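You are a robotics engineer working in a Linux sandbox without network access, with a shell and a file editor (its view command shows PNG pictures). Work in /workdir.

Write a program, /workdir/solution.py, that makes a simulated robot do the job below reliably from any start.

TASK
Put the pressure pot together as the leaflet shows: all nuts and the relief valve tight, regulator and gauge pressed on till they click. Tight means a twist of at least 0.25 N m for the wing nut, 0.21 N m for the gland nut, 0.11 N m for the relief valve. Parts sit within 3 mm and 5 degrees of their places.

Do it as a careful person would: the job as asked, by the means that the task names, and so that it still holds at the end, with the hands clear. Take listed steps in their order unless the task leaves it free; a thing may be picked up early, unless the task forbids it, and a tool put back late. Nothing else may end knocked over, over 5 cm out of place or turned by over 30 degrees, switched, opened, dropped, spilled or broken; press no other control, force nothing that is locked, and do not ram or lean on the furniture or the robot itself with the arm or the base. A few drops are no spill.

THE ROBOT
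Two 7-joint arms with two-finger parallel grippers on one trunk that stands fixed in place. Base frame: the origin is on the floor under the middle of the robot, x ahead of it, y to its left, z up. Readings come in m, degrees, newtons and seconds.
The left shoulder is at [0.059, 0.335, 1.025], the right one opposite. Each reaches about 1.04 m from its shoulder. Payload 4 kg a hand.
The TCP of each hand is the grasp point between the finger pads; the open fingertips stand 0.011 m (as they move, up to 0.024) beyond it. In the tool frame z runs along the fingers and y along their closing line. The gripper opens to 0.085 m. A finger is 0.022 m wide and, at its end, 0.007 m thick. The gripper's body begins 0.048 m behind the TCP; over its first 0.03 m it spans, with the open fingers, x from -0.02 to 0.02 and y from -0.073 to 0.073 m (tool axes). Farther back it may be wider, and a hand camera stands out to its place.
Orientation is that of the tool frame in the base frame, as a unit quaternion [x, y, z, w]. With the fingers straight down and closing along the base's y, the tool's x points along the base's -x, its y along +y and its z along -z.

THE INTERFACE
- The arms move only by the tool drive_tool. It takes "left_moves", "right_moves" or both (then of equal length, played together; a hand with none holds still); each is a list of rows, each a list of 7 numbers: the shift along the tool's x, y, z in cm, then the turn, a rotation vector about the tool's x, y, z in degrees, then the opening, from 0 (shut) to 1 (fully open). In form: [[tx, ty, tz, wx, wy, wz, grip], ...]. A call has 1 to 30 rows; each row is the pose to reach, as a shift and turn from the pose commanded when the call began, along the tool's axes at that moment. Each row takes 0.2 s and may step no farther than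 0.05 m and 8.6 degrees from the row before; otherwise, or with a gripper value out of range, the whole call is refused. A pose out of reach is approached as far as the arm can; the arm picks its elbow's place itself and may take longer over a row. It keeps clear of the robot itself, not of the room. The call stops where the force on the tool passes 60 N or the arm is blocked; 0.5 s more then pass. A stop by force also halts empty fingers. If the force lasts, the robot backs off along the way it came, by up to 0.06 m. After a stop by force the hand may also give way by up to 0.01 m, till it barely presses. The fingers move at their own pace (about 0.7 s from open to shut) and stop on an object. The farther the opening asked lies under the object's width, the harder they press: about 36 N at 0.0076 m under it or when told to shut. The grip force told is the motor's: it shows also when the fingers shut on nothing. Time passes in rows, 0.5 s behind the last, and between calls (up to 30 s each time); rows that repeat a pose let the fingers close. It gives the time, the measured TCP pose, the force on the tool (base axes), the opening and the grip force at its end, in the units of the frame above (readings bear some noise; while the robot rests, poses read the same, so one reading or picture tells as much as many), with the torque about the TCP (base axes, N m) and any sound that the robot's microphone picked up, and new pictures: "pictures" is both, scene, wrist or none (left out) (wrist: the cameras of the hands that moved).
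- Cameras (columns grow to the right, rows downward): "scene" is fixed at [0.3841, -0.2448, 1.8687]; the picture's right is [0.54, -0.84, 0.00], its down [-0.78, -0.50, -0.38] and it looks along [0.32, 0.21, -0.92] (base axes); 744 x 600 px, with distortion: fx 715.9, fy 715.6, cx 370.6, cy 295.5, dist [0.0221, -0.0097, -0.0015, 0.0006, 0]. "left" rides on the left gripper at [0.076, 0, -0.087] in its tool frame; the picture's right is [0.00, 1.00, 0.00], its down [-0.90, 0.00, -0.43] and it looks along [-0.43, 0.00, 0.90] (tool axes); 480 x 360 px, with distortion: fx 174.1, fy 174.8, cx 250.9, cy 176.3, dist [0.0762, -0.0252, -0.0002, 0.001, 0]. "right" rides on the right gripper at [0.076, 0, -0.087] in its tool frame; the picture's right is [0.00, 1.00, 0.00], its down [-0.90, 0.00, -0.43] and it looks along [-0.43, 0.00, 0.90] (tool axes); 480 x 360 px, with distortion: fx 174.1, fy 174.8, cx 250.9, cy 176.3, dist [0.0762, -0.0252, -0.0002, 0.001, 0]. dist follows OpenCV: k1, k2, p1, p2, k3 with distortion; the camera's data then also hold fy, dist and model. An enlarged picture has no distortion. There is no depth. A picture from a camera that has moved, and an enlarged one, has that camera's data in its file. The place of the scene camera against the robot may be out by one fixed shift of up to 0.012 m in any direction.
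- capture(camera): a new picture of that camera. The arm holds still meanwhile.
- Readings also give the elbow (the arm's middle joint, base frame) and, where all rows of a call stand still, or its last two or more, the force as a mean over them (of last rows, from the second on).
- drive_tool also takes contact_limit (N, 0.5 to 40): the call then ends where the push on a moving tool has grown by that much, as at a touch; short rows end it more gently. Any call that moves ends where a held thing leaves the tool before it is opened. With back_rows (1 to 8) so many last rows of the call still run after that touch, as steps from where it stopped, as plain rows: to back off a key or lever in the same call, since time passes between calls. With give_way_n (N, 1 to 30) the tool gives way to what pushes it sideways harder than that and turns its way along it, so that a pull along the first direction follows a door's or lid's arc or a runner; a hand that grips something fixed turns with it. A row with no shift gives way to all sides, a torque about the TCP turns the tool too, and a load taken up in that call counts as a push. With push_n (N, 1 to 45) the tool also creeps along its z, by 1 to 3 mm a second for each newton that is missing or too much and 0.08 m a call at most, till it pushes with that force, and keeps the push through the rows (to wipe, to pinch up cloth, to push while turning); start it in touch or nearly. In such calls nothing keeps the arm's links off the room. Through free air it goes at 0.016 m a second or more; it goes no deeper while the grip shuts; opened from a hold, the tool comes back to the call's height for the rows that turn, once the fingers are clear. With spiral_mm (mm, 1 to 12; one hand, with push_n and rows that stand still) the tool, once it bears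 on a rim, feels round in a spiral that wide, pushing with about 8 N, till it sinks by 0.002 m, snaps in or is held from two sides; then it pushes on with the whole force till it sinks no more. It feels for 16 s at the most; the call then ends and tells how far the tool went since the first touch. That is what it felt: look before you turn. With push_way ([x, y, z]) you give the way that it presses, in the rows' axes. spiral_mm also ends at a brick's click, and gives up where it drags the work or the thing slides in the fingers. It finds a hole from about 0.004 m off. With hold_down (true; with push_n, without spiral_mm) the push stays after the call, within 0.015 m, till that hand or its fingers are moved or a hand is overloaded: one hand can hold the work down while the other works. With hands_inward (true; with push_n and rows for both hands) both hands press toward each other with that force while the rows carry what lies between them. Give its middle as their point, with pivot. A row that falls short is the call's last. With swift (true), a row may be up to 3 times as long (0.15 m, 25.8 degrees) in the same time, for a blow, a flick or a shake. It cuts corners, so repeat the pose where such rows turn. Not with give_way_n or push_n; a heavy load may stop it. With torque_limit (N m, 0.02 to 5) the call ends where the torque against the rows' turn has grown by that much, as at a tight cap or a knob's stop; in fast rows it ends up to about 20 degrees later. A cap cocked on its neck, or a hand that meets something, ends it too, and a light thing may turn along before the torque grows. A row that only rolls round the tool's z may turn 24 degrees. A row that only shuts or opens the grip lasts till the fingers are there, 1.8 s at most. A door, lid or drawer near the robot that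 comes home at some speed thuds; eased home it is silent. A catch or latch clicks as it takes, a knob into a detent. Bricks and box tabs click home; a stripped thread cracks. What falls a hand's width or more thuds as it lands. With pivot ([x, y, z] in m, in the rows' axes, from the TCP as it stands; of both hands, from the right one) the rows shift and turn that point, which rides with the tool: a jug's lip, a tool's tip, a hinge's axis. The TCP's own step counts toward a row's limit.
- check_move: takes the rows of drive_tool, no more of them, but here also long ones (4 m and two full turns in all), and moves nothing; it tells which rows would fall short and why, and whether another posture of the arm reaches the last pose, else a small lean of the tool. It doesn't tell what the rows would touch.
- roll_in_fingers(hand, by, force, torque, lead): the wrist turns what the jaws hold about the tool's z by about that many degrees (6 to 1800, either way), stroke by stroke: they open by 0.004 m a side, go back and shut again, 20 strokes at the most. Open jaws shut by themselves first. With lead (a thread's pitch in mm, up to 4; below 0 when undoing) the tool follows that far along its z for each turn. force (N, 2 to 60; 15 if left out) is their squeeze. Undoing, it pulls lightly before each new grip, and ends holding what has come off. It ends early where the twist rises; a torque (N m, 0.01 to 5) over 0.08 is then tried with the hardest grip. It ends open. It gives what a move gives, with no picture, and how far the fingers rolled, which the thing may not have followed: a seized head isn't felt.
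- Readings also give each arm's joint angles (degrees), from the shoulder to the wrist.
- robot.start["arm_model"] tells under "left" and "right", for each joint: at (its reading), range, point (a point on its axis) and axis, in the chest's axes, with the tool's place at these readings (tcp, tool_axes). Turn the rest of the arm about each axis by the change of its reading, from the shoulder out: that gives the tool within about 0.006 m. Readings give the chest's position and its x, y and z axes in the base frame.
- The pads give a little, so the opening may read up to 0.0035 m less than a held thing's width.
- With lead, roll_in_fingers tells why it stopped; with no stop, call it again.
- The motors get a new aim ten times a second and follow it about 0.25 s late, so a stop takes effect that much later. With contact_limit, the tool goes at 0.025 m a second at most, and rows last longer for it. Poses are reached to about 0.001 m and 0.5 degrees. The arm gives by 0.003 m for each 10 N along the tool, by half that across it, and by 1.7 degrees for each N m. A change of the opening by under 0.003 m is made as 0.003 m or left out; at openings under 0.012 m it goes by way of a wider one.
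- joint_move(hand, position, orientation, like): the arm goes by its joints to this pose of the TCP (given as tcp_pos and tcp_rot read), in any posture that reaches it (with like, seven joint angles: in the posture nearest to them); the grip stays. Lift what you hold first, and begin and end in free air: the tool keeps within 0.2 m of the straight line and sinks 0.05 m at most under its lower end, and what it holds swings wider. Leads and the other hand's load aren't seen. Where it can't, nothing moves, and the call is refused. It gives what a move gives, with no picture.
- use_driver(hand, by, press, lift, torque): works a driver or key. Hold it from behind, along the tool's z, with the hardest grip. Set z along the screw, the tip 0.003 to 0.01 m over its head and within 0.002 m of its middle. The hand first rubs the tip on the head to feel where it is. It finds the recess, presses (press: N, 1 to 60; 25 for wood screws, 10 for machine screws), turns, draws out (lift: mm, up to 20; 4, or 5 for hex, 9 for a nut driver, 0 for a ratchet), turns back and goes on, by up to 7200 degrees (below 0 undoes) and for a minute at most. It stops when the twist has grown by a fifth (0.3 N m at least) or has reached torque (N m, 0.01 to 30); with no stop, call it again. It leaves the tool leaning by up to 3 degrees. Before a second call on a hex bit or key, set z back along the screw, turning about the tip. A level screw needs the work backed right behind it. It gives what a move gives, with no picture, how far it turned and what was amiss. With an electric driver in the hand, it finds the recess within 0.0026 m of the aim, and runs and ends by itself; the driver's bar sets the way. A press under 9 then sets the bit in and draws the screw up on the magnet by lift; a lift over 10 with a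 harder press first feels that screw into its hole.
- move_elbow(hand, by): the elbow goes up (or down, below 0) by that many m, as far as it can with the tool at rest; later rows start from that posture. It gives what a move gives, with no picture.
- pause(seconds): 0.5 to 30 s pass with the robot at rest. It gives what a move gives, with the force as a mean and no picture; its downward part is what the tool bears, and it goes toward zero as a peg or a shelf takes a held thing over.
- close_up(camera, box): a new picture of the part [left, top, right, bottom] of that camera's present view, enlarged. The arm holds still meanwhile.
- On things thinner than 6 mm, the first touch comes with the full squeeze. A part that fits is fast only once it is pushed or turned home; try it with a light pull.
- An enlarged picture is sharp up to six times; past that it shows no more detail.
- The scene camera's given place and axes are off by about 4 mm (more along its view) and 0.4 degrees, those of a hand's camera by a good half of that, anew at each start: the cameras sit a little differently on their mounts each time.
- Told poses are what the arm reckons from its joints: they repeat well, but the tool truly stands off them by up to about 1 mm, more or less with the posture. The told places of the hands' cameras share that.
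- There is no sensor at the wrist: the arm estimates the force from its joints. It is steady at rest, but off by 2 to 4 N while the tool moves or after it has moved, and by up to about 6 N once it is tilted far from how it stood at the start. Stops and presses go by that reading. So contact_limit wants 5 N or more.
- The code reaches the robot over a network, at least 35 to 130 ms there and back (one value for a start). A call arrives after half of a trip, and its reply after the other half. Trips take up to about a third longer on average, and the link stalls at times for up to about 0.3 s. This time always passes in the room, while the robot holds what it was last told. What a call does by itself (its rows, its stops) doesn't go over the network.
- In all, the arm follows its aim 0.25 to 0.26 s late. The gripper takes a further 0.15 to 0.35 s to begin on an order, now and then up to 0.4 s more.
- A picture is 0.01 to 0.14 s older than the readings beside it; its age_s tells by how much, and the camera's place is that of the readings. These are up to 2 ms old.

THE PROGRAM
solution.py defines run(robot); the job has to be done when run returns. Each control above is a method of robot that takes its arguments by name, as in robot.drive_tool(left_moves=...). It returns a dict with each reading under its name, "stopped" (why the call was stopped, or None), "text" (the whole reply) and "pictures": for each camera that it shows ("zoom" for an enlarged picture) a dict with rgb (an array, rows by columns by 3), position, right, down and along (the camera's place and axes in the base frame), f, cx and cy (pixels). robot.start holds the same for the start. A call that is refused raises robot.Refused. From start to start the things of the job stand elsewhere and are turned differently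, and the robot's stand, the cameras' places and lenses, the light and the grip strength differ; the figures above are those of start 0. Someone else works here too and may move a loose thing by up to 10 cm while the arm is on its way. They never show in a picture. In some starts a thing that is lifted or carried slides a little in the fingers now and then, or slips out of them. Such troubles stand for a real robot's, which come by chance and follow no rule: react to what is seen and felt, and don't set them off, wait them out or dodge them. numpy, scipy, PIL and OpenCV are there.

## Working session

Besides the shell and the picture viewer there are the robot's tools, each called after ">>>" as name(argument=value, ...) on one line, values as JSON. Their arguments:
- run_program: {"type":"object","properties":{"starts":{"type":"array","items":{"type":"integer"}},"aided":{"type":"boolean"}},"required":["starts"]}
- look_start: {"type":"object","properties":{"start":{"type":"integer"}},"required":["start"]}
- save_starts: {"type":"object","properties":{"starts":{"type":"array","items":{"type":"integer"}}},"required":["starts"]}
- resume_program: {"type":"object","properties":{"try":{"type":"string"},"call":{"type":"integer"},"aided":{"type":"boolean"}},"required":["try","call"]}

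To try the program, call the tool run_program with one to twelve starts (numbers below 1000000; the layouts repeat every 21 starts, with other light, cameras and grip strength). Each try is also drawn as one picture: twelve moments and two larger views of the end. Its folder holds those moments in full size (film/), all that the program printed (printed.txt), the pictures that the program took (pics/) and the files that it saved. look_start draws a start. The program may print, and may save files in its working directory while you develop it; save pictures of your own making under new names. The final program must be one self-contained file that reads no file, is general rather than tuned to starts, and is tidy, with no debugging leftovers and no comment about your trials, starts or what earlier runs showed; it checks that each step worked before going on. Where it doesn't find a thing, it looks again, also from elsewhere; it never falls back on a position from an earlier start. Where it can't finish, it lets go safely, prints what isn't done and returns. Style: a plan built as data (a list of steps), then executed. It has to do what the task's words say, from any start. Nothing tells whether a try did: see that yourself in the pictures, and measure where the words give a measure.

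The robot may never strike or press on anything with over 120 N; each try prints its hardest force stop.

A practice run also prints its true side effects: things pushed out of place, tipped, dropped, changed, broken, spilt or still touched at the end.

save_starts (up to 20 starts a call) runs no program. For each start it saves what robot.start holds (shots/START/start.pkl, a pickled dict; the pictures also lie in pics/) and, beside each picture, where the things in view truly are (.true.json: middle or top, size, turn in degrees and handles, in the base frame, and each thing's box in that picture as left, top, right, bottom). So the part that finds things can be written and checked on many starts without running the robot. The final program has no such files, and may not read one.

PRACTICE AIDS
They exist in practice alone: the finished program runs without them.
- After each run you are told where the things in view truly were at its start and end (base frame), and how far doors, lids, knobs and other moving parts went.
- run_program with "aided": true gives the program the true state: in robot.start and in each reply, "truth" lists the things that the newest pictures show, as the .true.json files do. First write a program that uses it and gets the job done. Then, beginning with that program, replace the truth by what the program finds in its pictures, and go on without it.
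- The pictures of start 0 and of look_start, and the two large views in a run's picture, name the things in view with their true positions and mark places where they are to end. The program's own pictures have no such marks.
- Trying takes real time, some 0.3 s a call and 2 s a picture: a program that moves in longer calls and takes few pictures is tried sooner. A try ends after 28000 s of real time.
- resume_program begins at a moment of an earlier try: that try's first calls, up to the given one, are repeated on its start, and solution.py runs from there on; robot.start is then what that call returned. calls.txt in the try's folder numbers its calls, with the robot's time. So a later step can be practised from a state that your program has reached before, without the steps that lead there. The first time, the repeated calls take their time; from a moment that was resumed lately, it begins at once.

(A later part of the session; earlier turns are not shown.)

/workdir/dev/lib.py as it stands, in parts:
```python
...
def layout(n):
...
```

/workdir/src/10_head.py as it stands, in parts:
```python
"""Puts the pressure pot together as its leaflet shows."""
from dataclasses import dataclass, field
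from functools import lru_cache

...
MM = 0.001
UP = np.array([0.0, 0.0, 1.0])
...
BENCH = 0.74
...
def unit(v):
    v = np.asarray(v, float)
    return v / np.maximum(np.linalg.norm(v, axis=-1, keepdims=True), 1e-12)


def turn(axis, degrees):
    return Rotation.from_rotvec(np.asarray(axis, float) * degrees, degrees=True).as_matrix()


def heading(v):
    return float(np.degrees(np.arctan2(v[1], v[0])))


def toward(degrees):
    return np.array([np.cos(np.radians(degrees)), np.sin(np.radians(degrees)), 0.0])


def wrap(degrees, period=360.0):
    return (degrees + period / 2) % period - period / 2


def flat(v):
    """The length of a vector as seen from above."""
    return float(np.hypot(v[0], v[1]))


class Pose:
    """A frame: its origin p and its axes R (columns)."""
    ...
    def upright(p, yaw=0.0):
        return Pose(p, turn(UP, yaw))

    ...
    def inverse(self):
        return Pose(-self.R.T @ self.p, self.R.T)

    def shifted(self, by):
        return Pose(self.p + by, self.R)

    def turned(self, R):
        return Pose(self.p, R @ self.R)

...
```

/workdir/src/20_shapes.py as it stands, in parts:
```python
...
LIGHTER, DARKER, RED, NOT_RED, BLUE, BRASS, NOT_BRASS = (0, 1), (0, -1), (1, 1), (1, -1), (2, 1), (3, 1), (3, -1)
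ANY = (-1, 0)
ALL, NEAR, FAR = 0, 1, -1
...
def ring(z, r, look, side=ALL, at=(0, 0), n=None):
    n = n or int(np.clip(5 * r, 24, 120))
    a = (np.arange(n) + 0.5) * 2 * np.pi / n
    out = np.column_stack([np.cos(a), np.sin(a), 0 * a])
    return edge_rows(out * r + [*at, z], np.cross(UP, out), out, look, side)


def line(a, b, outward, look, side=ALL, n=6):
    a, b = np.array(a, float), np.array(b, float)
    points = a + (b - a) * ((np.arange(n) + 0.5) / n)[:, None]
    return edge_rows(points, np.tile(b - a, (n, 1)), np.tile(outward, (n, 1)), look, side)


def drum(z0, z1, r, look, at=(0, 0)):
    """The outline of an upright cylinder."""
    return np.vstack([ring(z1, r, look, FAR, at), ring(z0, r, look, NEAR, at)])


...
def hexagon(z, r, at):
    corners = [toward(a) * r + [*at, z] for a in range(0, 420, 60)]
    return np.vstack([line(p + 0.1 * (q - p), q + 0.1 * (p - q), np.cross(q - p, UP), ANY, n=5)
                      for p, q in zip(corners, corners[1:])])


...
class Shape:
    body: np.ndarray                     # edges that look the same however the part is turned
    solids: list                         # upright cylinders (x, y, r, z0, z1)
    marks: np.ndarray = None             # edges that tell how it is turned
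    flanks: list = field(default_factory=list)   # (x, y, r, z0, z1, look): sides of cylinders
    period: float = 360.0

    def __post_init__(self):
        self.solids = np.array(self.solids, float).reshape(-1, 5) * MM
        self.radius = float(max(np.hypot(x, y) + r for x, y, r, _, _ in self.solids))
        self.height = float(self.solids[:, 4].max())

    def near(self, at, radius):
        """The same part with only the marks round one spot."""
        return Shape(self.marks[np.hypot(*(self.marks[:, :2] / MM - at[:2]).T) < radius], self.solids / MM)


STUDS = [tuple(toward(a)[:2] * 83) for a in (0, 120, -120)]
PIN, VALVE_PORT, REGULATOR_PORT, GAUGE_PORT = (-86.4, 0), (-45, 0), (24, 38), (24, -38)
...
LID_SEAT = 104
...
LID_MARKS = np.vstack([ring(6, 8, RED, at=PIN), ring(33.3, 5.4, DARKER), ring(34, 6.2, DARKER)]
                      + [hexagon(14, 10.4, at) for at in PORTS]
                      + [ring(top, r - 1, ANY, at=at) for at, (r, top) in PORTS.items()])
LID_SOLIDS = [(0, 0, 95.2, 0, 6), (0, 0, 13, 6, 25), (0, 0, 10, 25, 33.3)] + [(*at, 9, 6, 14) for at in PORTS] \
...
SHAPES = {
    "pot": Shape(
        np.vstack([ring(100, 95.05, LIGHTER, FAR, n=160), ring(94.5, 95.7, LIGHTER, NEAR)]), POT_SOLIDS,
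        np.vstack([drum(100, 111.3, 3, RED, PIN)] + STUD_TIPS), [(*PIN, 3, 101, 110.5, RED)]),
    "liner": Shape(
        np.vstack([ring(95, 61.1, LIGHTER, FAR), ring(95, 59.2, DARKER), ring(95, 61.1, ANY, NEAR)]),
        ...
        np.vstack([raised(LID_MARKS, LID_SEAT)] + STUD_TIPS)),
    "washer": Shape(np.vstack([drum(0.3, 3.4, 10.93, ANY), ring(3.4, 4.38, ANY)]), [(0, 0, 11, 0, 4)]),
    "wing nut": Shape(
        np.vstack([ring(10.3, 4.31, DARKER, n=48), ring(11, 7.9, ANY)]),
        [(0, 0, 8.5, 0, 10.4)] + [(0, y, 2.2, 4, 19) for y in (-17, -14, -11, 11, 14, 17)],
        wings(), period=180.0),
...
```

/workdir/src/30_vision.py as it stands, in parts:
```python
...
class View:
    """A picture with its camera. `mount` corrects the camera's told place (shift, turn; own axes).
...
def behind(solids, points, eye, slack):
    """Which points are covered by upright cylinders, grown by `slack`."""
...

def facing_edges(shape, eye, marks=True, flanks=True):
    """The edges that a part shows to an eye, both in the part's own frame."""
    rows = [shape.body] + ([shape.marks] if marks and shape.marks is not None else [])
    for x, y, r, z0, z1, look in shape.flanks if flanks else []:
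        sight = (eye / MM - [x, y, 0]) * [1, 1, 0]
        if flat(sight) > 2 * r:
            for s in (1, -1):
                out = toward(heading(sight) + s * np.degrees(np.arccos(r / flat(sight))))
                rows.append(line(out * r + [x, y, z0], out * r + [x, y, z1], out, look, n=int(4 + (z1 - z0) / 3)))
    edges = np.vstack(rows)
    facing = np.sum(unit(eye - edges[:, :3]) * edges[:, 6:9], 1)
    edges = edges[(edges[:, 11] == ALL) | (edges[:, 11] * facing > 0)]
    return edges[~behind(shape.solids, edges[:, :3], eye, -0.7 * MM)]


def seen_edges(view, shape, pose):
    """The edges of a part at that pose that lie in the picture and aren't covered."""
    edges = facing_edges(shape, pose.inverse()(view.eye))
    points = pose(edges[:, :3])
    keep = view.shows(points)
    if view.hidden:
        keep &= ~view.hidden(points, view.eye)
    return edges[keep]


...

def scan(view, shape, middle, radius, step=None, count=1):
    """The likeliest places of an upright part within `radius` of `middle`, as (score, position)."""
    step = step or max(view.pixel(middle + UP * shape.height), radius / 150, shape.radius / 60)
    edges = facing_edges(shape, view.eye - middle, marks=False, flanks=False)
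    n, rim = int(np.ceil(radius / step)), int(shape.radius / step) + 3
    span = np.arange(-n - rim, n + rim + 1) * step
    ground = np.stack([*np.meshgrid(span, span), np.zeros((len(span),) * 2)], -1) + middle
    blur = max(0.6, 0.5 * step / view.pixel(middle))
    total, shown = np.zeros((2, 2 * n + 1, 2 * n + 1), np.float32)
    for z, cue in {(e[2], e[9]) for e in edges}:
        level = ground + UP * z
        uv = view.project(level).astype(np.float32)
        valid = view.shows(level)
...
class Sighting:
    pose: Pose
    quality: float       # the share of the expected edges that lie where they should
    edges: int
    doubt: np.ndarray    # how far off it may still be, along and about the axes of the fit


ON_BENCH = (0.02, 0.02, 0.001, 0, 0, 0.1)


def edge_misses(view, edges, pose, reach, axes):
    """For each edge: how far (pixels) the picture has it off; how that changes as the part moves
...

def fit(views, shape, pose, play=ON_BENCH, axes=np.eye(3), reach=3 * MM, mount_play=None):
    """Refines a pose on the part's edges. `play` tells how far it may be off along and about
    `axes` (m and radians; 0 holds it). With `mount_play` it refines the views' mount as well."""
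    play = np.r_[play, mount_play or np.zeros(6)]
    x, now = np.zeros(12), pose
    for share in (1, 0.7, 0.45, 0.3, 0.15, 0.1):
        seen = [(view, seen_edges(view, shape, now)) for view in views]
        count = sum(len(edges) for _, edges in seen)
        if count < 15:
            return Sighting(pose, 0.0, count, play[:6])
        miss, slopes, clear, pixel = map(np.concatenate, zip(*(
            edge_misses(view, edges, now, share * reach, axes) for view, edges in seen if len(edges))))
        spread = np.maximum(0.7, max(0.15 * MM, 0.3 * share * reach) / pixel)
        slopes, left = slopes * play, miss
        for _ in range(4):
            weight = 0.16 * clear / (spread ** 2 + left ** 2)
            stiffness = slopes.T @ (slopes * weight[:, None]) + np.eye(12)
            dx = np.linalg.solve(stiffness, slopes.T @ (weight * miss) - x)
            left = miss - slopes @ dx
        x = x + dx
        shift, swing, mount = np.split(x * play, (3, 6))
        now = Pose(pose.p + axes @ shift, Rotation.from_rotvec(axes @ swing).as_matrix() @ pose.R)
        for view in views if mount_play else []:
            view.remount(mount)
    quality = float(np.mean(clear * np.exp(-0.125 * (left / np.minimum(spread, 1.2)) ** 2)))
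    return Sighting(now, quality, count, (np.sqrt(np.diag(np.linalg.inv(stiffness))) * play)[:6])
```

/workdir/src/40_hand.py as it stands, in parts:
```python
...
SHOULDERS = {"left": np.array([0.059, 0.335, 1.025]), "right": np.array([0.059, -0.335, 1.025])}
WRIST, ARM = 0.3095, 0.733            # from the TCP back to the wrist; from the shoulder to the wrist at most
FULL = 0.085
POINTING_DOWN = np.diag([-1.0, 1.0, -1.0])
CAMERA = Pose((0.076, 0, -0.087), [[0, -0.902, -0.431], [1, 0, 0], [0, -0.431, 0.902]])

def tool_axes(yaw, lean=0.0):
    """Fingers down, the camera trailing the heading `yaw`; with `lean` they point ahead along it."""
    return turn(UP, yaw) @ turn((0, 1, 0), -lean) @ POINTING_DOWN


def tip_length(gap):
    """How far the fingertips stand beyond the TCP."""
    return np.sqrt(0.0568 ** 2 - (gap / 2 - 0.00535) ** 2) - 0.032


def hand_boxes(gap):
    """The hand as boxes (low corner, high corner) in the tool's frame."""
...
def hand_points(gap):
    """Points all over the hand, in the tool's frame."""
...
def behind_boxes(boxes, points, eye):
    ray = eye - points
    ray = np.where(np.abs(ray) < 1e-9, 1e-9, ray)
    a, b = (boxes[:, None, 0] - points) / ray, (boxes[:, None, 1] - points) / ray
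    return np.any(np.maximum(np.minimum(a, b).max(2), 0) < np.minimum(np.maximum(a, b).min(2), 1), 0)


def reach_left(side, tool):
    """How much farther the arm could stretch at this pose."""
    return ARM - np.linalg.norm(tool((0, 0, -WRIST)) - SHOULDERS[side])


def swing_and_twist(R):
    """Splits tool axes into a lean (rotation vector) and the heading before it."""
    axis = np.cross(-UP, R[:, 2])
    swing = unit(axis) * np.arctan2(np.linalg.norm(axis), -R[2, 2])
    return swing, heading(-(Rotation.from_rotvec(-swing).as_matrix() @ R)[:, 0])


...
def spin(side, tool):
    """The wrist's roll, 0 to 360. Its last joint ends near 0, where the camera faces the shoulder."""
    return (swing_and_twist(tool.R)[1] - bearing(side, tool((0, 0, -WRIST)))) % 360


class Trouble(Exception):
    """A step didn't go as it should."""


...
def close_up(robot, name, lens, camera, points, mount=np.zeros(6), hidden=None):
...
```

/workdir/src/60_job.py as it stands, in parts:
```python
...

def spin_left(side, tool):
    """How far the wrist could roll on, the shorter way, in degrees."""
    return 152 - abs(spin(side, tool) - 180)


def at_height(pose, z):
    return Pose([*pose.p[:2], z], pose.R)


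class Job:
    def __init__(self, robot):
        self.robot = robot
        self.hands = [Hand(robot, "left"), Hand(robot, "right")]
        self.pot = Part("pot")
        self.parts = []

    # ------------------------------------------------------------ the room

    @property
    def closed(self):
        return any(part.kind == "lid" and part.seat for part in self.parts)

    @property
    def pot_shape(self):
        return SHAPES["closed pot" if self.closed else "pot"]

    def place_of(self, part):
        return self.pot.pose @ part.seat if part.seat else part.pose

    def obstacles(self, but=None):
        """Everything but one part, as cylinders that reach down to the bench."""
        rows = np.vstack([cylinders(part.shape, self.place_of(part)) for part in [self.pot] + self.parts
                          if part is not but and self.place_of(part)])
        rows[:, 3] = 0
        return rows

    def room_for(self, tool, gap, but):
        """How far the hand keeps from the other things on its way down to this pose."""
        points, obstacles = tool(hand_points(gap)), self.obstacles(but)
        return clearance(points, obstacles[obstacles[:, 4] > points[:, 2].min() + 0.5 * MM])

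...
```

```bash
cd /workdir && python3 - <<'EOF'
p='src/20_shapes.py'; s=open(p).read()
s=s.replace('''    "washer": Shape(np.vstack([drum(0.3, 3.4, 10.93, ANY), ring(3.4, 4.38, ANY)]), [(0, 0, 11, 0, 4)]),''',
'''    "washer": Shape(
        np.vstack([drum(0.3, 3.4, 10.93, DARKER), ring(4, 10.4, LIGHTER), ring(4, 4.95, DARKER),
                   ring(3.4, 4.38, LIGHTER, NEAR)]), [(0, 0, 11, 0, 4)],
        sketch=np.vstack([drum(0.3, 3.4, 10.93, ANY), ring(3.4, 4.38, ANY)])),''')
s=s.replace("hexagon(14, 10.4, at)","hexagon(14, 10.5, at)").replace("ring(top, r - 1, ANY","ring(top, r - 1.1, ANY")
s=s.replace('''    period: float = 360.0
''','''    period: float = 360.0
    sketch: np.ndarray = None            # edges to search by, where the body's are too fine for that
''')
open(p,'w').write(s)
p='src/30_vision.py'; s=open(p).read()
old=s[s.index("def facing_edges"):s.index("def seen_edges")]
new='''def facing(edges, solids, eye):
    """Those edges that a part shows to an eye, both in the part's own frame."""
    toward_eye = np.sum(unit(eye - edges[:, :3]) * edges[:, 6:9], 1)
    edges = edges[(edges[:, 11] == ALL) | (edges[:, 11] * toward_eye > 0)]
    return edges[~behind(solids, edges[:, :3], eye, -0.7 * MM)]


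def all_edges(shape, eye):
    rows = [shape.body] + ([] if shape.marks is None else [shape.marks])
    for x, y, r, z0, z1, look in shape.flanks:
        sight = (eye / MM - [x, y, 0]) * [1, 1, 0]
        for s in (1, -1) if flat(sight) > 2 * r else ():
            out = toward(heading(sight) + s * np.degrees(np.arccos(r / flat(sight))))
            rows.append(line(out * r + [x, y, z0], out * r + [x, y, z1], out, look, n=int(4 + (z1 - z0) / 3)))
    return np.vstack(rows)


'''
s=s.replace(old,new)
s=s.replace('''    edges = facing_edges(shape, pose.inverse()(view.eye))
''','''    eye = pose.inverse()(view.eye)
    edges = facing(all_edges(shape, eye), shape.solids, eye)
''')
s=s.replace("    edges = facing_edges(shape, view.eye - middle, marks=False, flanks=False)\n","    edges = facing(shape.body if shape.sketch is None else shape.sketch, shape.solids, view.eye - middle)\n")
s=s.replace("def scan(view, shape, middle, radius, step=None, count=1):","def scan(view, shape, middle, radius, count=1):").replace("step = step or max(","step = max(")
s=s.replace("ON_BENCH = (0.02, 0.02, 0.001, 0, 0, 0.1)\n\n\n","").replace("play=ON_BENCH,","play,")
s=s.replace("""    edges: int
    doubt: np.ndarray    # how far off it may still be, along and about the axes of the fit
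""","")
s=s.replace("return Sighting(pose, 0.0, count, play[:6])","return Sighting(pose, 0.0)")
s=s.replace("""    quality = float(np.mean(clear * np.exp(-0.125 * (left / np.minimum(spread, 1.2)) ** 2)))
    return Sighting(now, quality, count, (np.sqrt(np.diag(np.linalg.inv(stiffness))) * play)[:6])""",
"""    return Sighting(now, float(np.sum(clear * np.exp(-0.125 * (left / np.minimum(spread, 1.2)) ** 2)) / max(count, 30)))""")
open(p,'w').write(s)

p='src/40_hand.py'; s=open(p).read()
old=s[s.index("class Trouble"):]
new='''def spin_left(side, tool):
    """How far the wrist could roll on, the shorter way, in degrees."""
    return 152 - abs(spin(side, tool) - 180)


def outline(shape, pose, margin=0.0):
    """Points round a part, for a picture to take in."""
    around = np.array([toward(a) for a in range(0, 360, 30)])
    return pose(np.vstack([around * (r + margin) + [x, y, z] for x, y, r, z0, z1 in shape.solids for z in (z0, z1)]))


class Trouble(Exception):
    """A step didn't go as it should."""


@dataclass
class Load:
    part: "Part"
    pose: Pose           # in the tool's frame
    gap: float           # of the fingers as they took it
    quality: float = 0   # of its first sighting in the fingers


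class Hand:
    def __init__(self, robot, side):
        self.robot, self.side = robot, side
        self.reply = robot.start
        self.opening = FULL
        self.aim, self.landings = self.pose, 3      # where the present command brings the tool
        self.lens = robot.start["pictures"][side]
        self.mount = np.zeros(6)
        self.load = None

    def read(self, name):
        return np.array(self.reply[f"{self.side}_{name}"])

    @property
    def pose(self):
        return Pose(self.read("tcp_pos"), Rotation.from_quat(self.read("tcp_rot")).as_matrix())

    @property
    def gap(self):
        return float(self.read("finger_gap"))

    @property
    def heard_click(self):
        return bool(re.search(r"heard:.*(snap|click)", self.reply["text"]))

    def drive(self, poses, held=False, openings=None, **options):
        """One call through these poses of the tool; True if nothing stopped it. A tool that is `held`
        by the work stands off its command, so its readings then say nothing about that."""
        openings = openings or [self.opening] * len(poses)
        self.opening, back = openings[-1], self.aim.inverse()
        rows = [[*(100 * step.p), *Rotation.from_matrix(step.R).as_rotvec(degrees=True), opening / FULL]
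                for step, opening in zip((back @ pose for pose in poses), openings)]
        self.reply = self.robot.drive_tool(**{f"{self.side}_moves": np.array(rows).tolist()}, **options)
        goal, now = poses[-1], self.pose
        miss = Rotation.from_matrix(now.R @ goal.R.T).as_rotvec()
        if self.reply["stopped"]:
            self.aim, self.landings = now, 0
        elif held:
            self.aim = goal
        elif np.linalg.norm(now.p - goal.p) > 1.6 * MM or np.linalg.norm(miss) > 0.012:
            self.aim, self.landings = now, 1
        elif np.linalg.norm(goal.p - self.aim.p) > 3 * MM:
            self.landings = min(self.landings + 1, 4)
            self.aim = Pose(goal.p + (now.p - goal.p) / self.landings,
                            Rotation.from_rotvec(miss / self.landings).as_matrix() @ goal.R)
        else:
            self.aim = goal
        return not self.reply["stopped"]

    def path(self, goal, pace):
        """Poses on the straight way to `goal`, rolling the way round that the wrist allows."""
        start = self.aim
        (swing0, yaw0), (swing1, yaw1) = swing_and_twist(start.R), swing_and_twist(goal.R)
        spin0 = 180 + self.read("joint angles")[6] * (1 if self.side == "right" else -1)
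        spin0 += wrap(spin(self.side, start) - spin0)
        roll = wrap(yaw1 - yaw0)
        if abs(roll) > 12:
            roll += 360 * round((spin(self.side, goal) - spin0 - roll) / 360)
        angle = abs(roll) + np.degrees(np.linalg.norm(swing1 - swing0))
        rows = max(np.linalg.norm(goal.p - start.p) / pace, angle / 8)
        t = np.linspace(0, 1, int(np.ceil(max(rows, 1))) + 1)[1:]
        if rows > 2:
            t = np.r_[t[0] / 3, t[:-1], 1 - t[0] / 3, 1]
        return [Pose(start.p + s * (goal.p - start.p),
                     Rotation.from_rotvec(swing0 + s * (swing1 - swing0)).as_matrix() @ tool_axes(yaw0 + s * roll))
                for s in t]

    def move(self, goal, pace=0.035, **options):
        """Goes straight to `goal`, `pace` m a row; True if nothing stopped it."""
        poses = self.path(goal, pace)
        return all(self.drive(poses[i:i + 21], **options) for i in range(0, len(poses), 21))

    def shift(self, by, **options):
        return self.move(self.aim.shifted(by), **options)

    def set_fingers(self, opening):
        self.drive([self.aim], held=True, openings=[float(np.clip(opening, 0, FULL))])

    def arc(self, axis, degrees, pace, sink=0.0):
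        """Poses that turn the tool about the upright line through `axis` while it sinks."""
        rows = int(np.ceil(abs(degrees) / pace))
        return [Pose.upright(axis - UP * sink * t, degrees * t) @ self.aim.shifted(-axis)
                for t in np.arange(1, rows + 1) / rows]

    def twist(self, axis, degrees, pace, sink=0.0, **options):
        poses = self.arc(axis, degrees, pace, sink)
        return all(self.drive(poses[i:i + 30], held=True, swift=pace > 8, **options) for i in range(0, len(poses), 30))

    def go_back(self, axis, degrees, opening):
        """Opens the fingers and turns back for another stroke."""
        poses = self.arc(axis, degrees, BRISK)
        self.drive([self.aim] * 2 + poses, held=True, openings=[opening] * (2 + len(poses)), swift=True)

    def cover(self, with_load):
        """A test for what the fingers and their load now hide."""
        back, load = self.pose.inverse(), self.load if with_load else None
        boxes = hand_boxes(self.gap)[:10] + np.array([-1, 1])[:, None] * 1.2 * MM

        def hidden(points, eye):
            points, eye = back(points), back(eye)
            covered = behind_boxes(boxes, points, eye)
            if load:
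                inside = load.pose.inverse()
                covered |= behind(load.part.shape.solids, inside(points), inside(eye), 1.5 * MM)
            return covered
        return hidden

    def look(self, points, past_load=True):
        """An enlarged picture that takes in these points."""
        q = (self.pose @ CAMERA).inverse()(points)
        size = np.array(self.lens["rgb"].shape[1::-1])
        uv = np.clip(q[:, :2] / np.maximum(q[:, 2:], 0.01) * self.lens["f"] + [self.lens["cx"], self.lens["cy"]], 0, size)
        half = size / 2 * np.clip(np.max((np.ptp(uv, axis=0) + 12) / size), 1 / 6, 0.98)
        middle = np.clip((uv.min(0) + uv.max(0)) / 2, half, size - half)
        box = [int(round(c)) for c in (*(middle - half), *(middle + half))]
        return View(self.robot.close_up(camera=self.side, box=box)["pictures"]["zoom"], self.mount, self.cover(past_load))
'''
s=s.replace(old,new)
s=s.replace("FULL = 0.085\n","FULL = 0.085\nBRISK, STEADY, GENTLE = 22.5, 8.0, 2.0      # degrees a row\n")
open(p,'w').write(s)
p='src/10_head.py'; s=open(p).read()
s=s.replace("from dataclasses","import re\nfrom dataclasses",1)
s=s.replace('''    def turned(self, R):''','''    def at_height(self, z):
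        return Pose([*self.p[:2], z], self.R)

    def turned(self, R):''')
open(p,'w').write(s)
EOF
rm src/45_world.py src/60_job.py
cat > src/50_plan.py <<'EOF'

# ---------------------------------------------------------------- the plan

@dataclass(frozen=True)
class Grip:
    """How a part is taken. Lengths are in mm."""
    width: float                 # between the pads
    tips: float                  # the fingertips' height above the part's underside
    room: float = 5              # beside each pad on the way down
    wall: float = 0              # the radius of the wall, for a ring or a cup that is taken by it
    yaws: tuple = None           # the tool's headings on the part that suit; any if None
    leans: tuple = (0, 10, 20, 30, 40, 50)


@dataclass(frozen=True)
class Thread:
    pitch: float                 # mm
    tight: float                 # N m
    stroke: float                # degrees
    swing: float                 # mm: how wide the fingers open to go back
    smooth: bool = True          # the fingers slip on it once it is tight


@dataclass(frozen=True)
class Step:
    """One part to fit. Lengths are in mm in the pot's frame, heights those of the part's underside."""
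    kind: str
    way: str                     # the Job method that fits it
    at: tuple                    # where it sits
    mouth: float                 # the height at which it meets what guides it
    short: float = 0             # how far above its seat it is let go, or comes to rest by itself
    keyed: bool = False          # whether it has to face as the pot does
    thread: Thread = None


GRIPS = {
    "liner": Grip(3, 84, room=12, wall=60),
    "gasket": Grip(10.5, 0.8, room=7, wall=71),
    "lid": Grip(26, 8),
    "washer": Grip(22, 0.4),
    "wing nut": Grip(17, 2.5, yaws=(90, 270), leans=(0,)),
    "tube": Grip(12, 130, room=7),
    "gland nut": Grip(31, 4, leans=(0,)),
    "valve": Grip(20, 12, leans=(0,)),
    "regulator": Grip(30, 22, yaws=(90, 270)),
    "gauge": Grip(41, 22, yaws=(90, 270)),
}
WING_THREAD = Thread(pitch=1.25, tight=0.25, stroke=180, swing=46, smooth=False)
GLAND_THREAD = Thread(pitch=1.5, tight=0.21, stroke=240, swing=38)
VALVE_THREAD = Thread(pitch=1.5, tight=0.11, stroke=90, swing=26)

PLAN = [
    Step("liner", "drop_in", (0, 0, 5), mouth=102, short=14),
    Step("gasket", "drop_in", (0, 0, 100), mouth=104, short=2.2),
    Step("lid", "set_down", (0, 0, LID_SEAT), mouth=125.5, keyed=True),
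    *[Step("washer", "drop_in", (*at, 110), mouth=125.5, short=1.5) for at in STUDS],
    *[Step("wing nut", "screw_on", (*at, 113.6), mouth=125.5, short=8.6, thread=WING_THREAD) for at in STUDS],
    Step("tube", "set_down", (0, 0, 16), mouth=138),
    Step("gland nut", "screw_on", (0, 0, 131), mouth=168, short=4.6, thread=GLAND_THREAD),
    Step("valve", "screw_on", (*VALVE_PORT, 118), mouth=127.5, short=6, thread=VALVE_THREAD),
    Step("gauge", "press_on", (*GAUGE_PORT, 118), mouth=131, short=2, keyed=True),
    Step("regulator", "press_on", (*REGULATOR_PORT, 118), mouth=131, short=2, keyed=True),
]

EOF
cat > src/60_bench.py <<'EOF'

# ---------------------------------------------------------------- what stands on the bench

FRONT = 0.495                                        # the bench's edge
LEVELS = {"pot": (0,), "closed pot": (0,), "liner": (0,), "lid": (0,), "gasket": (12, 0), "washer": (16, 8, 0)}
ON_BOARD = (8, 0)                                    # mm over the bench at which the parts can rest


@dataclass(eq=False)
class Part:
    kind: str
    pose: Pose = None            # where it was last seen
    seat: Pose = None            # where it sits in the pot's frame, once it is fitted

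    @property
    def shape(self):
        return SHAPES[self.kind]

    @property
    def big(self):
        return self.shape.radius > 0.05

    @property
    def levels(self):
        return BENCH + np.array(LEVELS.get(self.kind, ON_BOARD)) * MM


def cylinders(shape, pose):
    """Upright cylinders (x, y, r, z0, z1) that hold a part at that pose."""
    x, y, r, z0, z1 = shape.solids.T
    low, high = pose(np.column_stack([x, y, z0])), pose(np.column_stack([x, y, z1]))
    rim = r * np.sin(np.radians(pose.tilt))
    return np.column_stack([(low + high)[:, :2] / 2, r + np.hypot(*(high - low)[:, :2].T) / 2,
                            np.minimum(low[:, 2], high[:, 2]) - rim, np.maximum(low[:, 2], high[:, 2]) + rim])


def clearance(points, obstacles):
    """The least distance from these points to upright cylinders; below 0 inside."""
    middle = points.mean(0)
    near = np.hypot(*(obstacles[:, :2] - middle[:2]).T) - obstacles[:, 2] < np.ptp(points[:, :2], axis=0).max() + 0.03
    if not near.any():
        return 0.03
    x, y, r, z0, z1 = obstacles[near].T[:, :, None]
    side = np.hypot(points[:, 0] - x, points[:, 1] - y) - r
    ends = np.maximum(z0 - points[:, 2], points[:, 2] - z1)
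    return float(min(0.03, np.where((side > 0) & (ends > 0), np.hypot(side, ends), np.maximum(side, ends)).min()))


def grasp_on(grip, yaw, lean, side=1):
    """The tool's pose in the frame of a part that it grips."""
    R = tool_axes(yaw, lean)
    depth = 7.0 if lean else 2.0                     # of the pad's point that comes to lie on the part's axis
    height = grip.tips + 11 * np.sin(np.radians(abs(lean))) + depth * np.cos(np.radians(lean))
    return Pose((UP * height + R[:, 1] * side * grip.wall) * MM - R[:, 2] * (tip_length(grip.width * MM) - depth * MM), R)


class Bench:
    """Where the things are, and where the hands have room among them."""

    def __init__(self):
        self.pot = Part("pot")
        self.parts = [Part(step.kind) for step in PLAN]
        self.stands = np.zeros((0, 5))

    def place_of(self, part):
        return self.pot.pose @ part.seat if part.seat else part.pose

    def known(self, but=None):
        return [part for part in [self.pot] + self.parts if part is not but and self.place_of(part)]

    def obstacles(self, but=None):
        """Everything but one part, as cylinders that reach down to the bench."""
        rows = np.vstack([self.stands] + [cylinders(part.shape, self.place_of(part)) for part in self.known(but)])
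        rows[:, 3] = 0
        return rows

    def room_for(self, tool, gap, but):
        """How far the hand keeps from the other things on its way down to this pose."""
        points, obstacles = tool(hand_points(gap)), self.obstacles(but)
        return clearance(points, obstacles[obstacles[:, 4] > points[:, 2].min() + 0.5 * MM])

    def safe_height(self, start, goal, load=None):
        """The TCP's height at which the hand and its load clear all things between two poses."""
        below, around = 0.03, 0.105
        if load:
            shape = load.part.shape
            below = max(below, *(end.p[2] - cylinders(shape, end @ load.pose)[:, 3].min() for end in (start, goal)))
            around = max(around, flat(goal.R @ load.pose.p) + shape.radius + 0.02)
        things = self.obstacles(load and load.part)
        way = start.p[:2] + np.linspace(0, 1, 20)[:, None] * (goal.p - start.p)[:2]
        near = np.linalg.norm(way[:, None] - things[:, :2], axis=2).min(0) < things[:, 2] + around
        return max([BENCH + 0.045, *things[near, 4]]) + below + 0.018

    def spot_margin(self, spot):
        """How well the pot would stand there: in reach of upright hands, and clear of the other things."""
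        pot = Pose(spot, self.pot.pose.R)
        margins = [spot[0] - FRONT - 0.06]
        for step in PLAN:
            if step.thread:
                tool = Pose(pot(np.array([*step.at[:2], step.mouth + 55]) * MM), POINTING_DOWN)
                margins.append(max(reach_left(side, tool) for side in SHOULDERS))
        way = self.pot.pose.p + np.linspace(0.25, 1, 7)[:, None] * (spot - self.pot.pose.p)
        for part in self.parts:
            if not part.seat and part.pose:
                overhang = 0.095 if part.shape.height > 0.08 else 0.07
                room = max(overhang + part.shape.radius, 0.115)
                margins.append(np.hypot(*(way - part.pose.p)[:, :2].T).min() - room)
        return min(margins)

    def best_spot(self):
        """The nearest place for the pot that leaves room to spare."""
        spots = [np.array([x, y, BENCH]) for x in np.arange(FRONT + 0.06, 0.66, 0.005) for y in np.arange(-0.12, 0.12, 0.005)]
        return max(spots, key=lambda spot: min(self.spot_margin(spot), 0.02) - 0.02 * flat(spot - self.pot.pose.p))

    def best_seat(self, step, side, load):
        """The pose at its seat (in the pot's frame) that suits the hand best, and the room that leaves."""
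        grip, thread, options = GRIPS[step.kind], step.thread, []
        half = thread.stroke / 2 if thread else 0
        gap = (thread.swing if thread else grip.width + 7) * MM
        for yaw in (0,) if step.keyed else range(0, 360, 15):
            seat = Pose.upright(np.array(step.at) * MM, yaw)
            tool = self.pot.pose @ seat @ load.pose.inverse()
            high = tool.shifted(UP * (step.mouth - step.at[2] + 30) * MM)
            margin = min(reach_left(side, high), (spin_left(side, tool) - half) * MM)
            if margin > 0:
                low = tool.shifted(UP * (0 if thread else step.short) * MM)
                margin = min(margin, *(self.room_for(low.turned(turn(UP, a)), gap, load.part)
                                       for a in np.linspace(-half, half, 1 + int(half / 15))))
            options.append((min(margin, 0.006) - 1e-5 * abs(spin(side, tool) - 180), margin, seat.turned(turn(UP, half))))
        return max(options, key=lambda option: option[0])[1:]

    def best_grasp(self, step, part, failed):
        """A hand and its pose on the part, such that it can both take and fit it, unlike those that `failed`."""
        grip, options = GRIPS[step.kind], []
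        leans = sorted({sign * lean for lean in grip.leans for sign in (1, -1)})
        for side, yaw, lean, wall in product(SHOULDERS, grip.yaws or range(0, 360, 15), leans, (1, -1) if grip.wall else (1,)):
            load = Load(part, grasp_on(grip, yaw, lean, wall).inverse(), grip.width * MM)
            tool = part.pose @ load.pose.inverse()
            high = tool.at_height(self.safe_height(tool.at_height(0).shifted(self.pot.pose.p - tool.p), tool, load))
            reach = min(reach_left(side, high), reach_left(side, tool))
            if reach > 0.002 and spin_left(side, tool) > 0:
                cost = abs(lean) + 0.3 * max(lean, 0) + 0.03 * abs(spin(side, tool) - 180) - 100 * min(reach, 0.02) \
                    + 60 * flat(part.pose.p - SHOULDERS[side]) + 40 * sum(abs(R[:, 1] @ tool.R[:, 1]) > 0.85 for R in failed)
                options.append((cost, side, load))
        best = (-1.0, None, None)
        for _, side, load in sorted(options, key=lambda option: option[0]):
            grasp = load.pose.inverse()
            margin = self.room_for(part.pose @ grasp, (grip.width + 2 * grip.room) * MM, part)
            if margin > best[0]:
                margin = min(margin, self.best_seat(step, side, load)[0])
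            if margin > best[0] + 0.5 * MM:
                best = margin, side, grasp
            if margin > (0.5 if step.thread else 4) * MM:
                break
        if best[0] < -0.5 * MM:
            raise Trouble("no hand can take it where it is")
        return best[1:]

EOF
sed -i 's/^from functools import lru_cache/from functools import lru_cache\nfrom itertools import product/' src/10_head.py
cat > /tmp/t.py <<'EOF'
exec(open('/workdir/dev/lib.py').read())
for n in map(int,sys.argv[1:]):
    Lo=layout(n); b=Bench(); b.pot.pose=Lo['pot'][0]; miss=[]
    for p in b.parts:
        if Lo.get(p.kind): p.pose=Lo[p.kind].pop(0)
        else: miss.append(p.kind)
    if miss: print(n,'missing',miss); continue
    t=[p for p in b.parts if p.kind=='tube'][0]; b.stands=np.array([[*t.pose.p[:2],0.035,0,BENCH+0.045]])
    t0=time.time(); s=b.best_spot(); out='%2d (%.0f,%.0f) m%.0f:'%(n,s[0]*1000,s[1]*1000,b.spot_margin(s)*1000); b.pot.pose=Pose(s,b.pot.pose.R)
    for step in PLAN:
        part=min((p for p in b.parts if p.kind==step.kind and not p.seat),key=lambda p:flat(p.pose.p-s))
        try:
            side,g=b.best_grasp(step,part,[]); grip=GRIPS[step.kind]
            m,seat=b.best_seat(step,side,Load(part,g.inverse(),0)); sw,yw=swing_and_twist(g.R)
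            out+=' %s%s%.0f:%.0f/%.0f'%(step.kind[:2],side[0].upper(),np.degrees(np.linalg.norm(sw)),b.room_for(part.pose@g,(grip.width+2*grip.room)*MM,part)*1000,m*1000)
        except Trouble: out+=' %s-FAIL'%step.kind; seat=Pose.upright(np.array(step.at)*MM)
        part.seat=seat
        if step.kind=='lid': b.pot.kind='closed pot'
    print(out,'%.0fs'%(time.time()-t0),flush=True)
EOF
(python3 /tmp/t.py 0 1 2 3 4 5 6 7 8 9 10 > /tmp/t1.txt 2>&1 &  python3 /tmp/t.py 11 12 13 14 15 16 17 18 19 20 > /tmp/t2.txt 2>&1; wait); cat /tmp/t1.txt /tmp/t2.txt
```

```text
 0 (610,-65) m20: liR0:30/30 gaR0:30/30 liL10:30/30 waR0:13/10 waR0:25/10 waR0:30/11 wiR0:7/19 wiR0:30/19 wiR0:30/19 tuL10:30/20 glL0:9/8 vaL0:7/6 gaR10:30/11 reL0:30/8 12s
 1 (600,30) m20: liR20:30/7 gaR0:30/6 liL10:30/30 waR10:25/11 waR0:24/11 waR0:30/10 wing nut-FAIL wiR0:30/19 wiR0:30/19 tuL0:30/21 glL0:9/9 vaL0:7/6 gaL0:21/11 reL0:30/12 12s
 2 (595,30) m20: liR0:30/30 gaR0:30/6 liL10:30/30 waR10:23/11 waR0:22/10 waR0:30/10 wing nut-FAIL wiR0:30/19 wiR0:30/19 tuL0:30/25 glL0:8/9 vaL0:8/6 gaL10:12/12 reL0:30/12 11s
 3 (590,30) m20: liR10:30/7 gaR0:30/6 liL10:30/30 waR10:23/11 waR0:24/10 waR0:30/10 wing nut-FAIL wiR0:30/19 wiR0:30/19 tuL0:30/29 glL0:9/9 vaL0:7/6 gaL0:28/11 reL0:30/12 11s
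 4 (595,-55) m20: liR0:30/30 gaR0:30/6 liL10:30/30 waR0:8/10 waR0:23/10 waR0:30/11 wiR0:1/19 wiR0:20/19 wiR0:30/19 tuL10:30/30 glL0:8/9 vaL0:7/6 gaL10:29/12 reL0:30/12 13s
 5 (595,-50) m21: liR0:30/7 gaR0:30/6 liL20:30/30 waR0:12/10 waR0:23/11 waR0:30/10 wiR0:7/19 wiR0:26/19 wiR0:30/19 tuL10:30/30 glL0:1/9 vaL0:8/6 gaL10:29/12 reL0:30/12 11s
 6 (600,-55) m20: liR0:30/30 gaR0:30/6 liL10:30/30 waR0:22/10 waR0:24/11 waR0:30/10 wiR0:10/19 wiR0:30/19 wiR0:30/19 tuL10:30/30 glL0:8/9 vaL0:8/6 gaL10:29/12 reL0:30/12 12s
 7 (595,60) m21: liR0:30/13 gaR0:30/30 liL10:30/30 waR10:24/11 waR0:22/10 waR0:30/10 wing nut-FAIL wiR0:30/11 wiR0:30/19 tuL0:30/30 glL0:8/9 vaL0:8/6 gaL10:16/12 reL0:17/12 11s
 8 (610,-50) m4: liR0:30/7 gaR0:30/6 liL0:30/28 waR0:13/7 waR0:23/10 waR0:30/11 wiR0:-0/6 wiR0:3/19 wiR0:30/19 tuL10:30/28 glL0:8/9 vaL0:8/6 gaL10:8/12 reL0:30/12 12s
 9 (600,-50) m22: liR10:30/7 gaR0:30/6 liL10:30/30 waR0:6/10 waR0:22/10 waR0:30/10 wiR0:7/19 wiR0:23/19 wiR0:30/19 tuL10:30/30 glL0:9/9 vaL0:7/6 gaL10:28/12 reL0:30/12 12s
10 (590,-45) m20: liR0:30/30 gaR0:30/30 liL10:30/30 waR0:7/10 waR0:24/10 waR0:30/11 wiR0:7/19 wiR0:24/19 wiR0:30/19 tuL10:30/30 glL0:8/9 vaL0:8/6 gaR0:11/12 reL0:27/12 14s
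11 (595,35) m21: liR0:30/30 gaR0:30/30 liL10:30/30 waR10:22/11 waR0:24/10 waR0:30/10 wing nut-FAIL wiR0:30/19 wiR0:30/19 tuL0:30/27 glL0:9/9 vaL0:8/6 gaL10:15/12 reL0:14/12 12s
12 (595,-65) m21: liR0:12/7 gaR0:30/6 liL10:30/30 waR0:15/10 waR0:25/10 waR0:30/10 wiR0:4/19 wiR0:19/19 wiR0:30/19 tuL10:30/30 glL0:9/9 vaL0:7/6 gaR0:30/11 reL0:30/12 12s
13 (590,-45) m20: liR0:30/30 gaR0:30/6 liL10:30/30 waR0:13/10 waR0:23/10 waR0:30/11 wiR0:7/19 wiR0:14/19 wiR0:30/19 tuL10:30/30 glL0:9/9 vaL0:8/6 gaR0:13/11 reL0:27/12 13s
14 (605,50) m22: liR10:30/30 gaR0:30/6 liL10:30/30 waR10:23/11 waR0:23/11 waR0:30/11 wing nut-FAIL wiR0:30/19 wiR0:30/19 tuL0:30/26 glL0:9/9 vaL0:8/6 gaL0:19/11 reL0:27/12 12s
15 (600,-50) m21: liR0:30/30 gaR0:30/6 liL0:30/30 waR0:5/10 waR0:24/10 waR0:30/11 wiR0:7/19 wiR0:16/19 wiR0:30/19 tuL10:30/30 glL0:1/9 vaL0:1/6 gaL10:29/12 reL0:30/12 12s
16 (600,-50) m20: liR0:30/7 gaR0:30/30 liL10:30/30 waR0:7/11 waR0:23/10 waR0:30/11 wiR0:7/19 wiR0:12/19 wiR0:30/19 tuL10:30/30 glL0:1/9 vaL0:8/6 gaL10:29/12 reL0:30/12 12s
17 (600,-55) m21: liR30:30/7 gaR0:30/6 liL10:30/30 waR0:13/10 waR0:25/10 waR0:30/10 wiR0:7/19 wiR0:10/19 wiR0:30/19 tuL10:30/30 glL0:1/9 vaL0:7/6 gaL10:29/12 reL0:30/12 11s
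18 (595,-60) m21: liR0:30/7 gaR0:30/30 liL20:30/30 waR0:9/10 waR0:25/10 waR0:30/10 wiR0:6/19 wiR0:20/19 wiR0:30/19 tuL10:30/30 glL0:8/9 vaL0:7/6 gaL10:29/12 reL0:30/12 12s
19 (605,-50) m20: liR0:30/7 gaR0:30/30 liL10:30/30 waR0:13/11 waR0:24/10 waR0:30/11 wiR0:7/19 wiR0:16/19 wiR0:30/19 tuL10:30/30 glL0:9/9 vaL0:7/6 gaL10:29/12 reL0:30/12 13s
20 (600,45) m20: liR20:30/7 gaR0:30/6 liL10:30/30 waR10:23/11 waR0:24/10 waR0:30/10 wing nut-FAIL wiR0:30/19 wiR0:30/19 tuL0:30/28 glL0:9/9 vaL0:8/6 gaL0:12/12 reL0:30/12 13s
```

```bash
cd /workdir && python3 - <<'EOF'
p='src/60_bench.py'; s=open(p).read()
old=s[s.index("    def spot_margin"):s.index("    def best_seat")]
new='''    def spot_margin(self, spot):
        """How well the pot would stand there: in reach of upright hands, and clear of the other things."""
        pot = Pose(spot, self.pot.pose.R)
        way = self.pot.pose.p + np.linspace(0.25, 1, 7)[:, None] * (spot - self.pot.pose.p)
        margins = [spot[0] - FRONT - 0.06]
        for step, part in zip(PLAN, self.parts):
            if not part.seat and part.pose:
                room = part.shape.radius + (0.095 if part.shape.height > 0.08 else 0.07)
                room = max(room, 0.118 if step.thread else 0.1)
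                margins.append(np.hypot(*(way - part.pose.p)[:, :2].T).min() - room)
            if not part.seat and part.pose and step.thread:
                tools = [Pose(p, POINTING_DOWN) for p in (pot(np.array([*step.at[:2], step.mouth + 50]) * MM), part.pose.p + UP * 0.15)]
                margins.append(max(min(reach_left(side, tool) for tool in tools) for side in SHOULDERS))
        return min(margins)

    def best_spot(self):
        """The place for the pot that leaves most to spare, and is nearest the middle."""
        spots = [np.array([x, y, BENCH]) for x in np.arange(FRONT + 0.06, 0.66, 0.005) for y in np.arange(-0.12, 0.12, 0.004)]
        return max(spots, key=lambda spot: min(self.spot_margin(spot), 0.02) - 0.05 * abs(spot[1]) + 0.01 * spot[0])

'''
s=s.replace(old,new); open(p,'w').write(s)
EOF
sed -i "s/part=min((p for p in b.parts if p.kind==step.kind and not p.seat),key=lambda p:flat(p.pose.p-s))/part=min((p for p in b.parts if p.kind==step.kind and not p.seat),key=lambda p:flat(p.pose.p-s))/" /tmp/t.py
(python3 /tmp/t.py 0 1 2 3 4 5 6 7 8 9 10 > /tmp/t1.txt 2>&1 &  python3 /tmp/t.py 11 12 13 14 15 16 17 18 19 20 > /tmp/t2.txt 2>&1; wait); cat /tmp/t1.txt /tmp/t2.txt | sed 's/:30\//:\//g'
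```

```text
 0 (580,0) m22: liR0:/30 gaR0:/30 liL10:/30 waR0:25/11 waR0:25/10 waR0:/11 wiR0:27/19 wiR0:/19 wiR0:/19 tuL0:/23 glL0:9/9 vaL0:7/6 gaL0:7/11 reL0:21/12 12s
 1 (575,-20) m20: liR20:/20 gaR0:/6 liL10:/30 waR0:24/10 waR0:24/11 waR0:/10 wiR0:7/18 wiR0:/19 wiR0:/19 tuL0:/17 glL0:9/9 vaL0:7/6 gaL0:/11 reL0:/12 12s
 2 (575,-16) m20: liR0:/30 gaR0:/6 liL10:/30 waR0:23/10 waR0:22/10 waR0:/10 wiR0:19/18 wiR0:/19 wiR0:/19 tuL0:/19 glL0:8/9 vaL0:8/6 gaL0:6/11 reL0:/12 12s
 3 (575,-12) m20: liR10:/7 gaR0:/6 liL10:/30 waR0:10/10 waR0:24/10 waR0:/10 wiR0:7/19 wiR0:/19 wiR0:/19 tuL0:/21 glL0:9/9 vaL0:7/6 gaL0:27/11 reL0:/12 13s
 4 (575,-12) m20: liR0:/30 gaR0:/6 liL10:/30 waR0:19/10 waR0:23/10 waR0:/11 wiR0:10/18 wiR0:/19 wiR0:/19 tuL0:/21 glL0:8/9 vaL0:7/6 gaL0:26/11 reL0:/12 12s
 5 (575,-8) m20: liR0:/7 gaR0:/6 liL20:/30 waR0:23/11 waR0:23/11 waR0:/11 wiR0:14/19 wiR0:/19 wiR0:/19 tuL0:/23 glL0:1/9 vaL0:8/6 gaL0:/12 reL0:/12 13s
 6 (575,-4) m20: liR0:/30 gaR0:/6 liL10:/30 waR0:22/11 waR0:24/11 waR0:/11 wiR0:17/19 wiR0:/19 wiR0:/19 tuL0:/25 glL0:8/9 vaL0:8/6 gaL0:25/12 reL0:/12 14s
 7 (575,0) m20: liR0:/30 gaR0:/30 liL10:/30 waR0:11/11 waR0:22/10 waR0:/10 wiR0:7/19 wiR0:/19 wiR0:/19 tuL0:/27 glL0:8/9 vaL0:8/6 gaL0:25/11 reL0:/12 13s
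 8 (600,-40) m9: liR0:/7 gaR0:/6 liL0:/30 waR0:9/11 waR0:23/10 waR0:/11 wiR0:3/11 wiR0:7/19 wiR0:/19 tuL10:/30 glL0:8/9 vaL0:8/6 gauge-FAIL reL0:4/12 14s
 9 (575,0) m20: liR10:/7 gaR0:/6 liL10:/30 waR0:21/10 waR0:22/10 waR0:/10 wiR0:25/19 wiR0:/19 wiR0:/19 tuL0:/27 glL0:9/9 vaL0:7/6 gaL0:10/11 reL0:29/12 12s
10 (575,-16) m20: liR0:/30 gaR0:/30 liL10:/30 waR0:12/11 waR0:24/10 waR0:/11 wiR0:7/19 wiR0:/19 wiR0:/19 tuL0:/19 glL0:8/9 vaL0:8/6 gaL10:11/12 reL0:7/12 11s
11 (575,-16) m20: liR0:/30 gaR0:/30 liL10:/30 waR0:22/11 waR0:24/10 waR0:/10 wiR0:13/18 wiR0:/19 wiR0:/19 tuL0:/19 glL0:9/9 vaL0:8/6 gaL0:16/11 reL0:/12 13s
12 (575,-20) m20: liR0:/7 gaR0:/6 liL10:/30 waR0:23/10 waR0:25/10 waR0:/10 wiR0:7/18 wiR0:/19 wiR0:/19 tuL0:/17 glL0:9/9 vaL0:7/6 gaL0:5/11 reL0:/12 12s
13 (580,-24) m21: liR0:/30 gaR0:/6 liL10:/30 waR0:8/11 waR0:23/10 waR0:/11 wiR0:7/19 wiR0:/19 wiR0:/19 tuL0:/11 glL0:9/9 vaL0:8/6 gaL0:6/11 reL0:19/12 13s
14 (575,-20) m20: liR10:/30 gaR0:/6 liL10:/30 waR0:5/11 waR0:23/10 waR0:/10 wiR0:7/18 wiR0:/19 wiR0:/19 tuL0:/17 glL0:9/9 vaL0:8/6 gaL0:29/11 reL0:/12 13s
15 (575,0) m20: liR0:/30 gaR0:/6 liL0:/30 waR0:23/10 waR0:24/10 waR0:/11 wiR0:7/19 wiR0:/19 wiR0:/19 tuL0:/27 glL0:1/9 vaL0:1/6 gaL0:12/11 reL0:28/12 12s
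16 (575,0) m20: liR0:/7 gaR0:/30 liL10:/30 waR0:20/10 waR0:23/10 waR0:/10 wiR0:7/19 wiR0:/19 wiR0:/19 tuL0:/27 glL0:1/9 vaL0:8/6 gaL0:5/11 reL0:28/12 12s
17 (575,0) m20: liR30:/7 gaR0:/6 liL10:/30 waR0:22/10 waR0:25/10 waR0:/10 wiR0:7/18 wiR0:/19 wiR0:/19 tuL0:/27 glL0:1/9 vaL0:7/6 gaL0:7/11 reL0:29/12 14s
18 (575,-16) m20: liR0:/7 gaR0:/30 liL20:/30 waR0:23/10 waR0:25/10 waR0:/10 wiR0:7/19 wiR0:/19 wiR0:/19 tuL0:/19 glL0:8/9 vaL0:7/6 gaL0:/12 reL0:/12 12s
19 (580,0) m22: liR0:/7 gaR0:/30 liL10:/30 waR0:23/10 waR0:24/10 waR0:/10 wiR0:10/19 wiR0:/19 wiR0:/19 tuL0:/23 glL0:9/9 vaL0:7/6 gaL0:20/11 reL0:/12 12s
20 (575,-16) m20: liR20:/7 gaR0:/6 liL10:/30 waR0:23/10 waR0:24/10 waR0:/10 wiR0:7/19 wiR0:/19 wiR0:/19 tuL0:/19 glL0:9/9 vaL0:8/6 gaL0:/12 reL0:/12 12s
```

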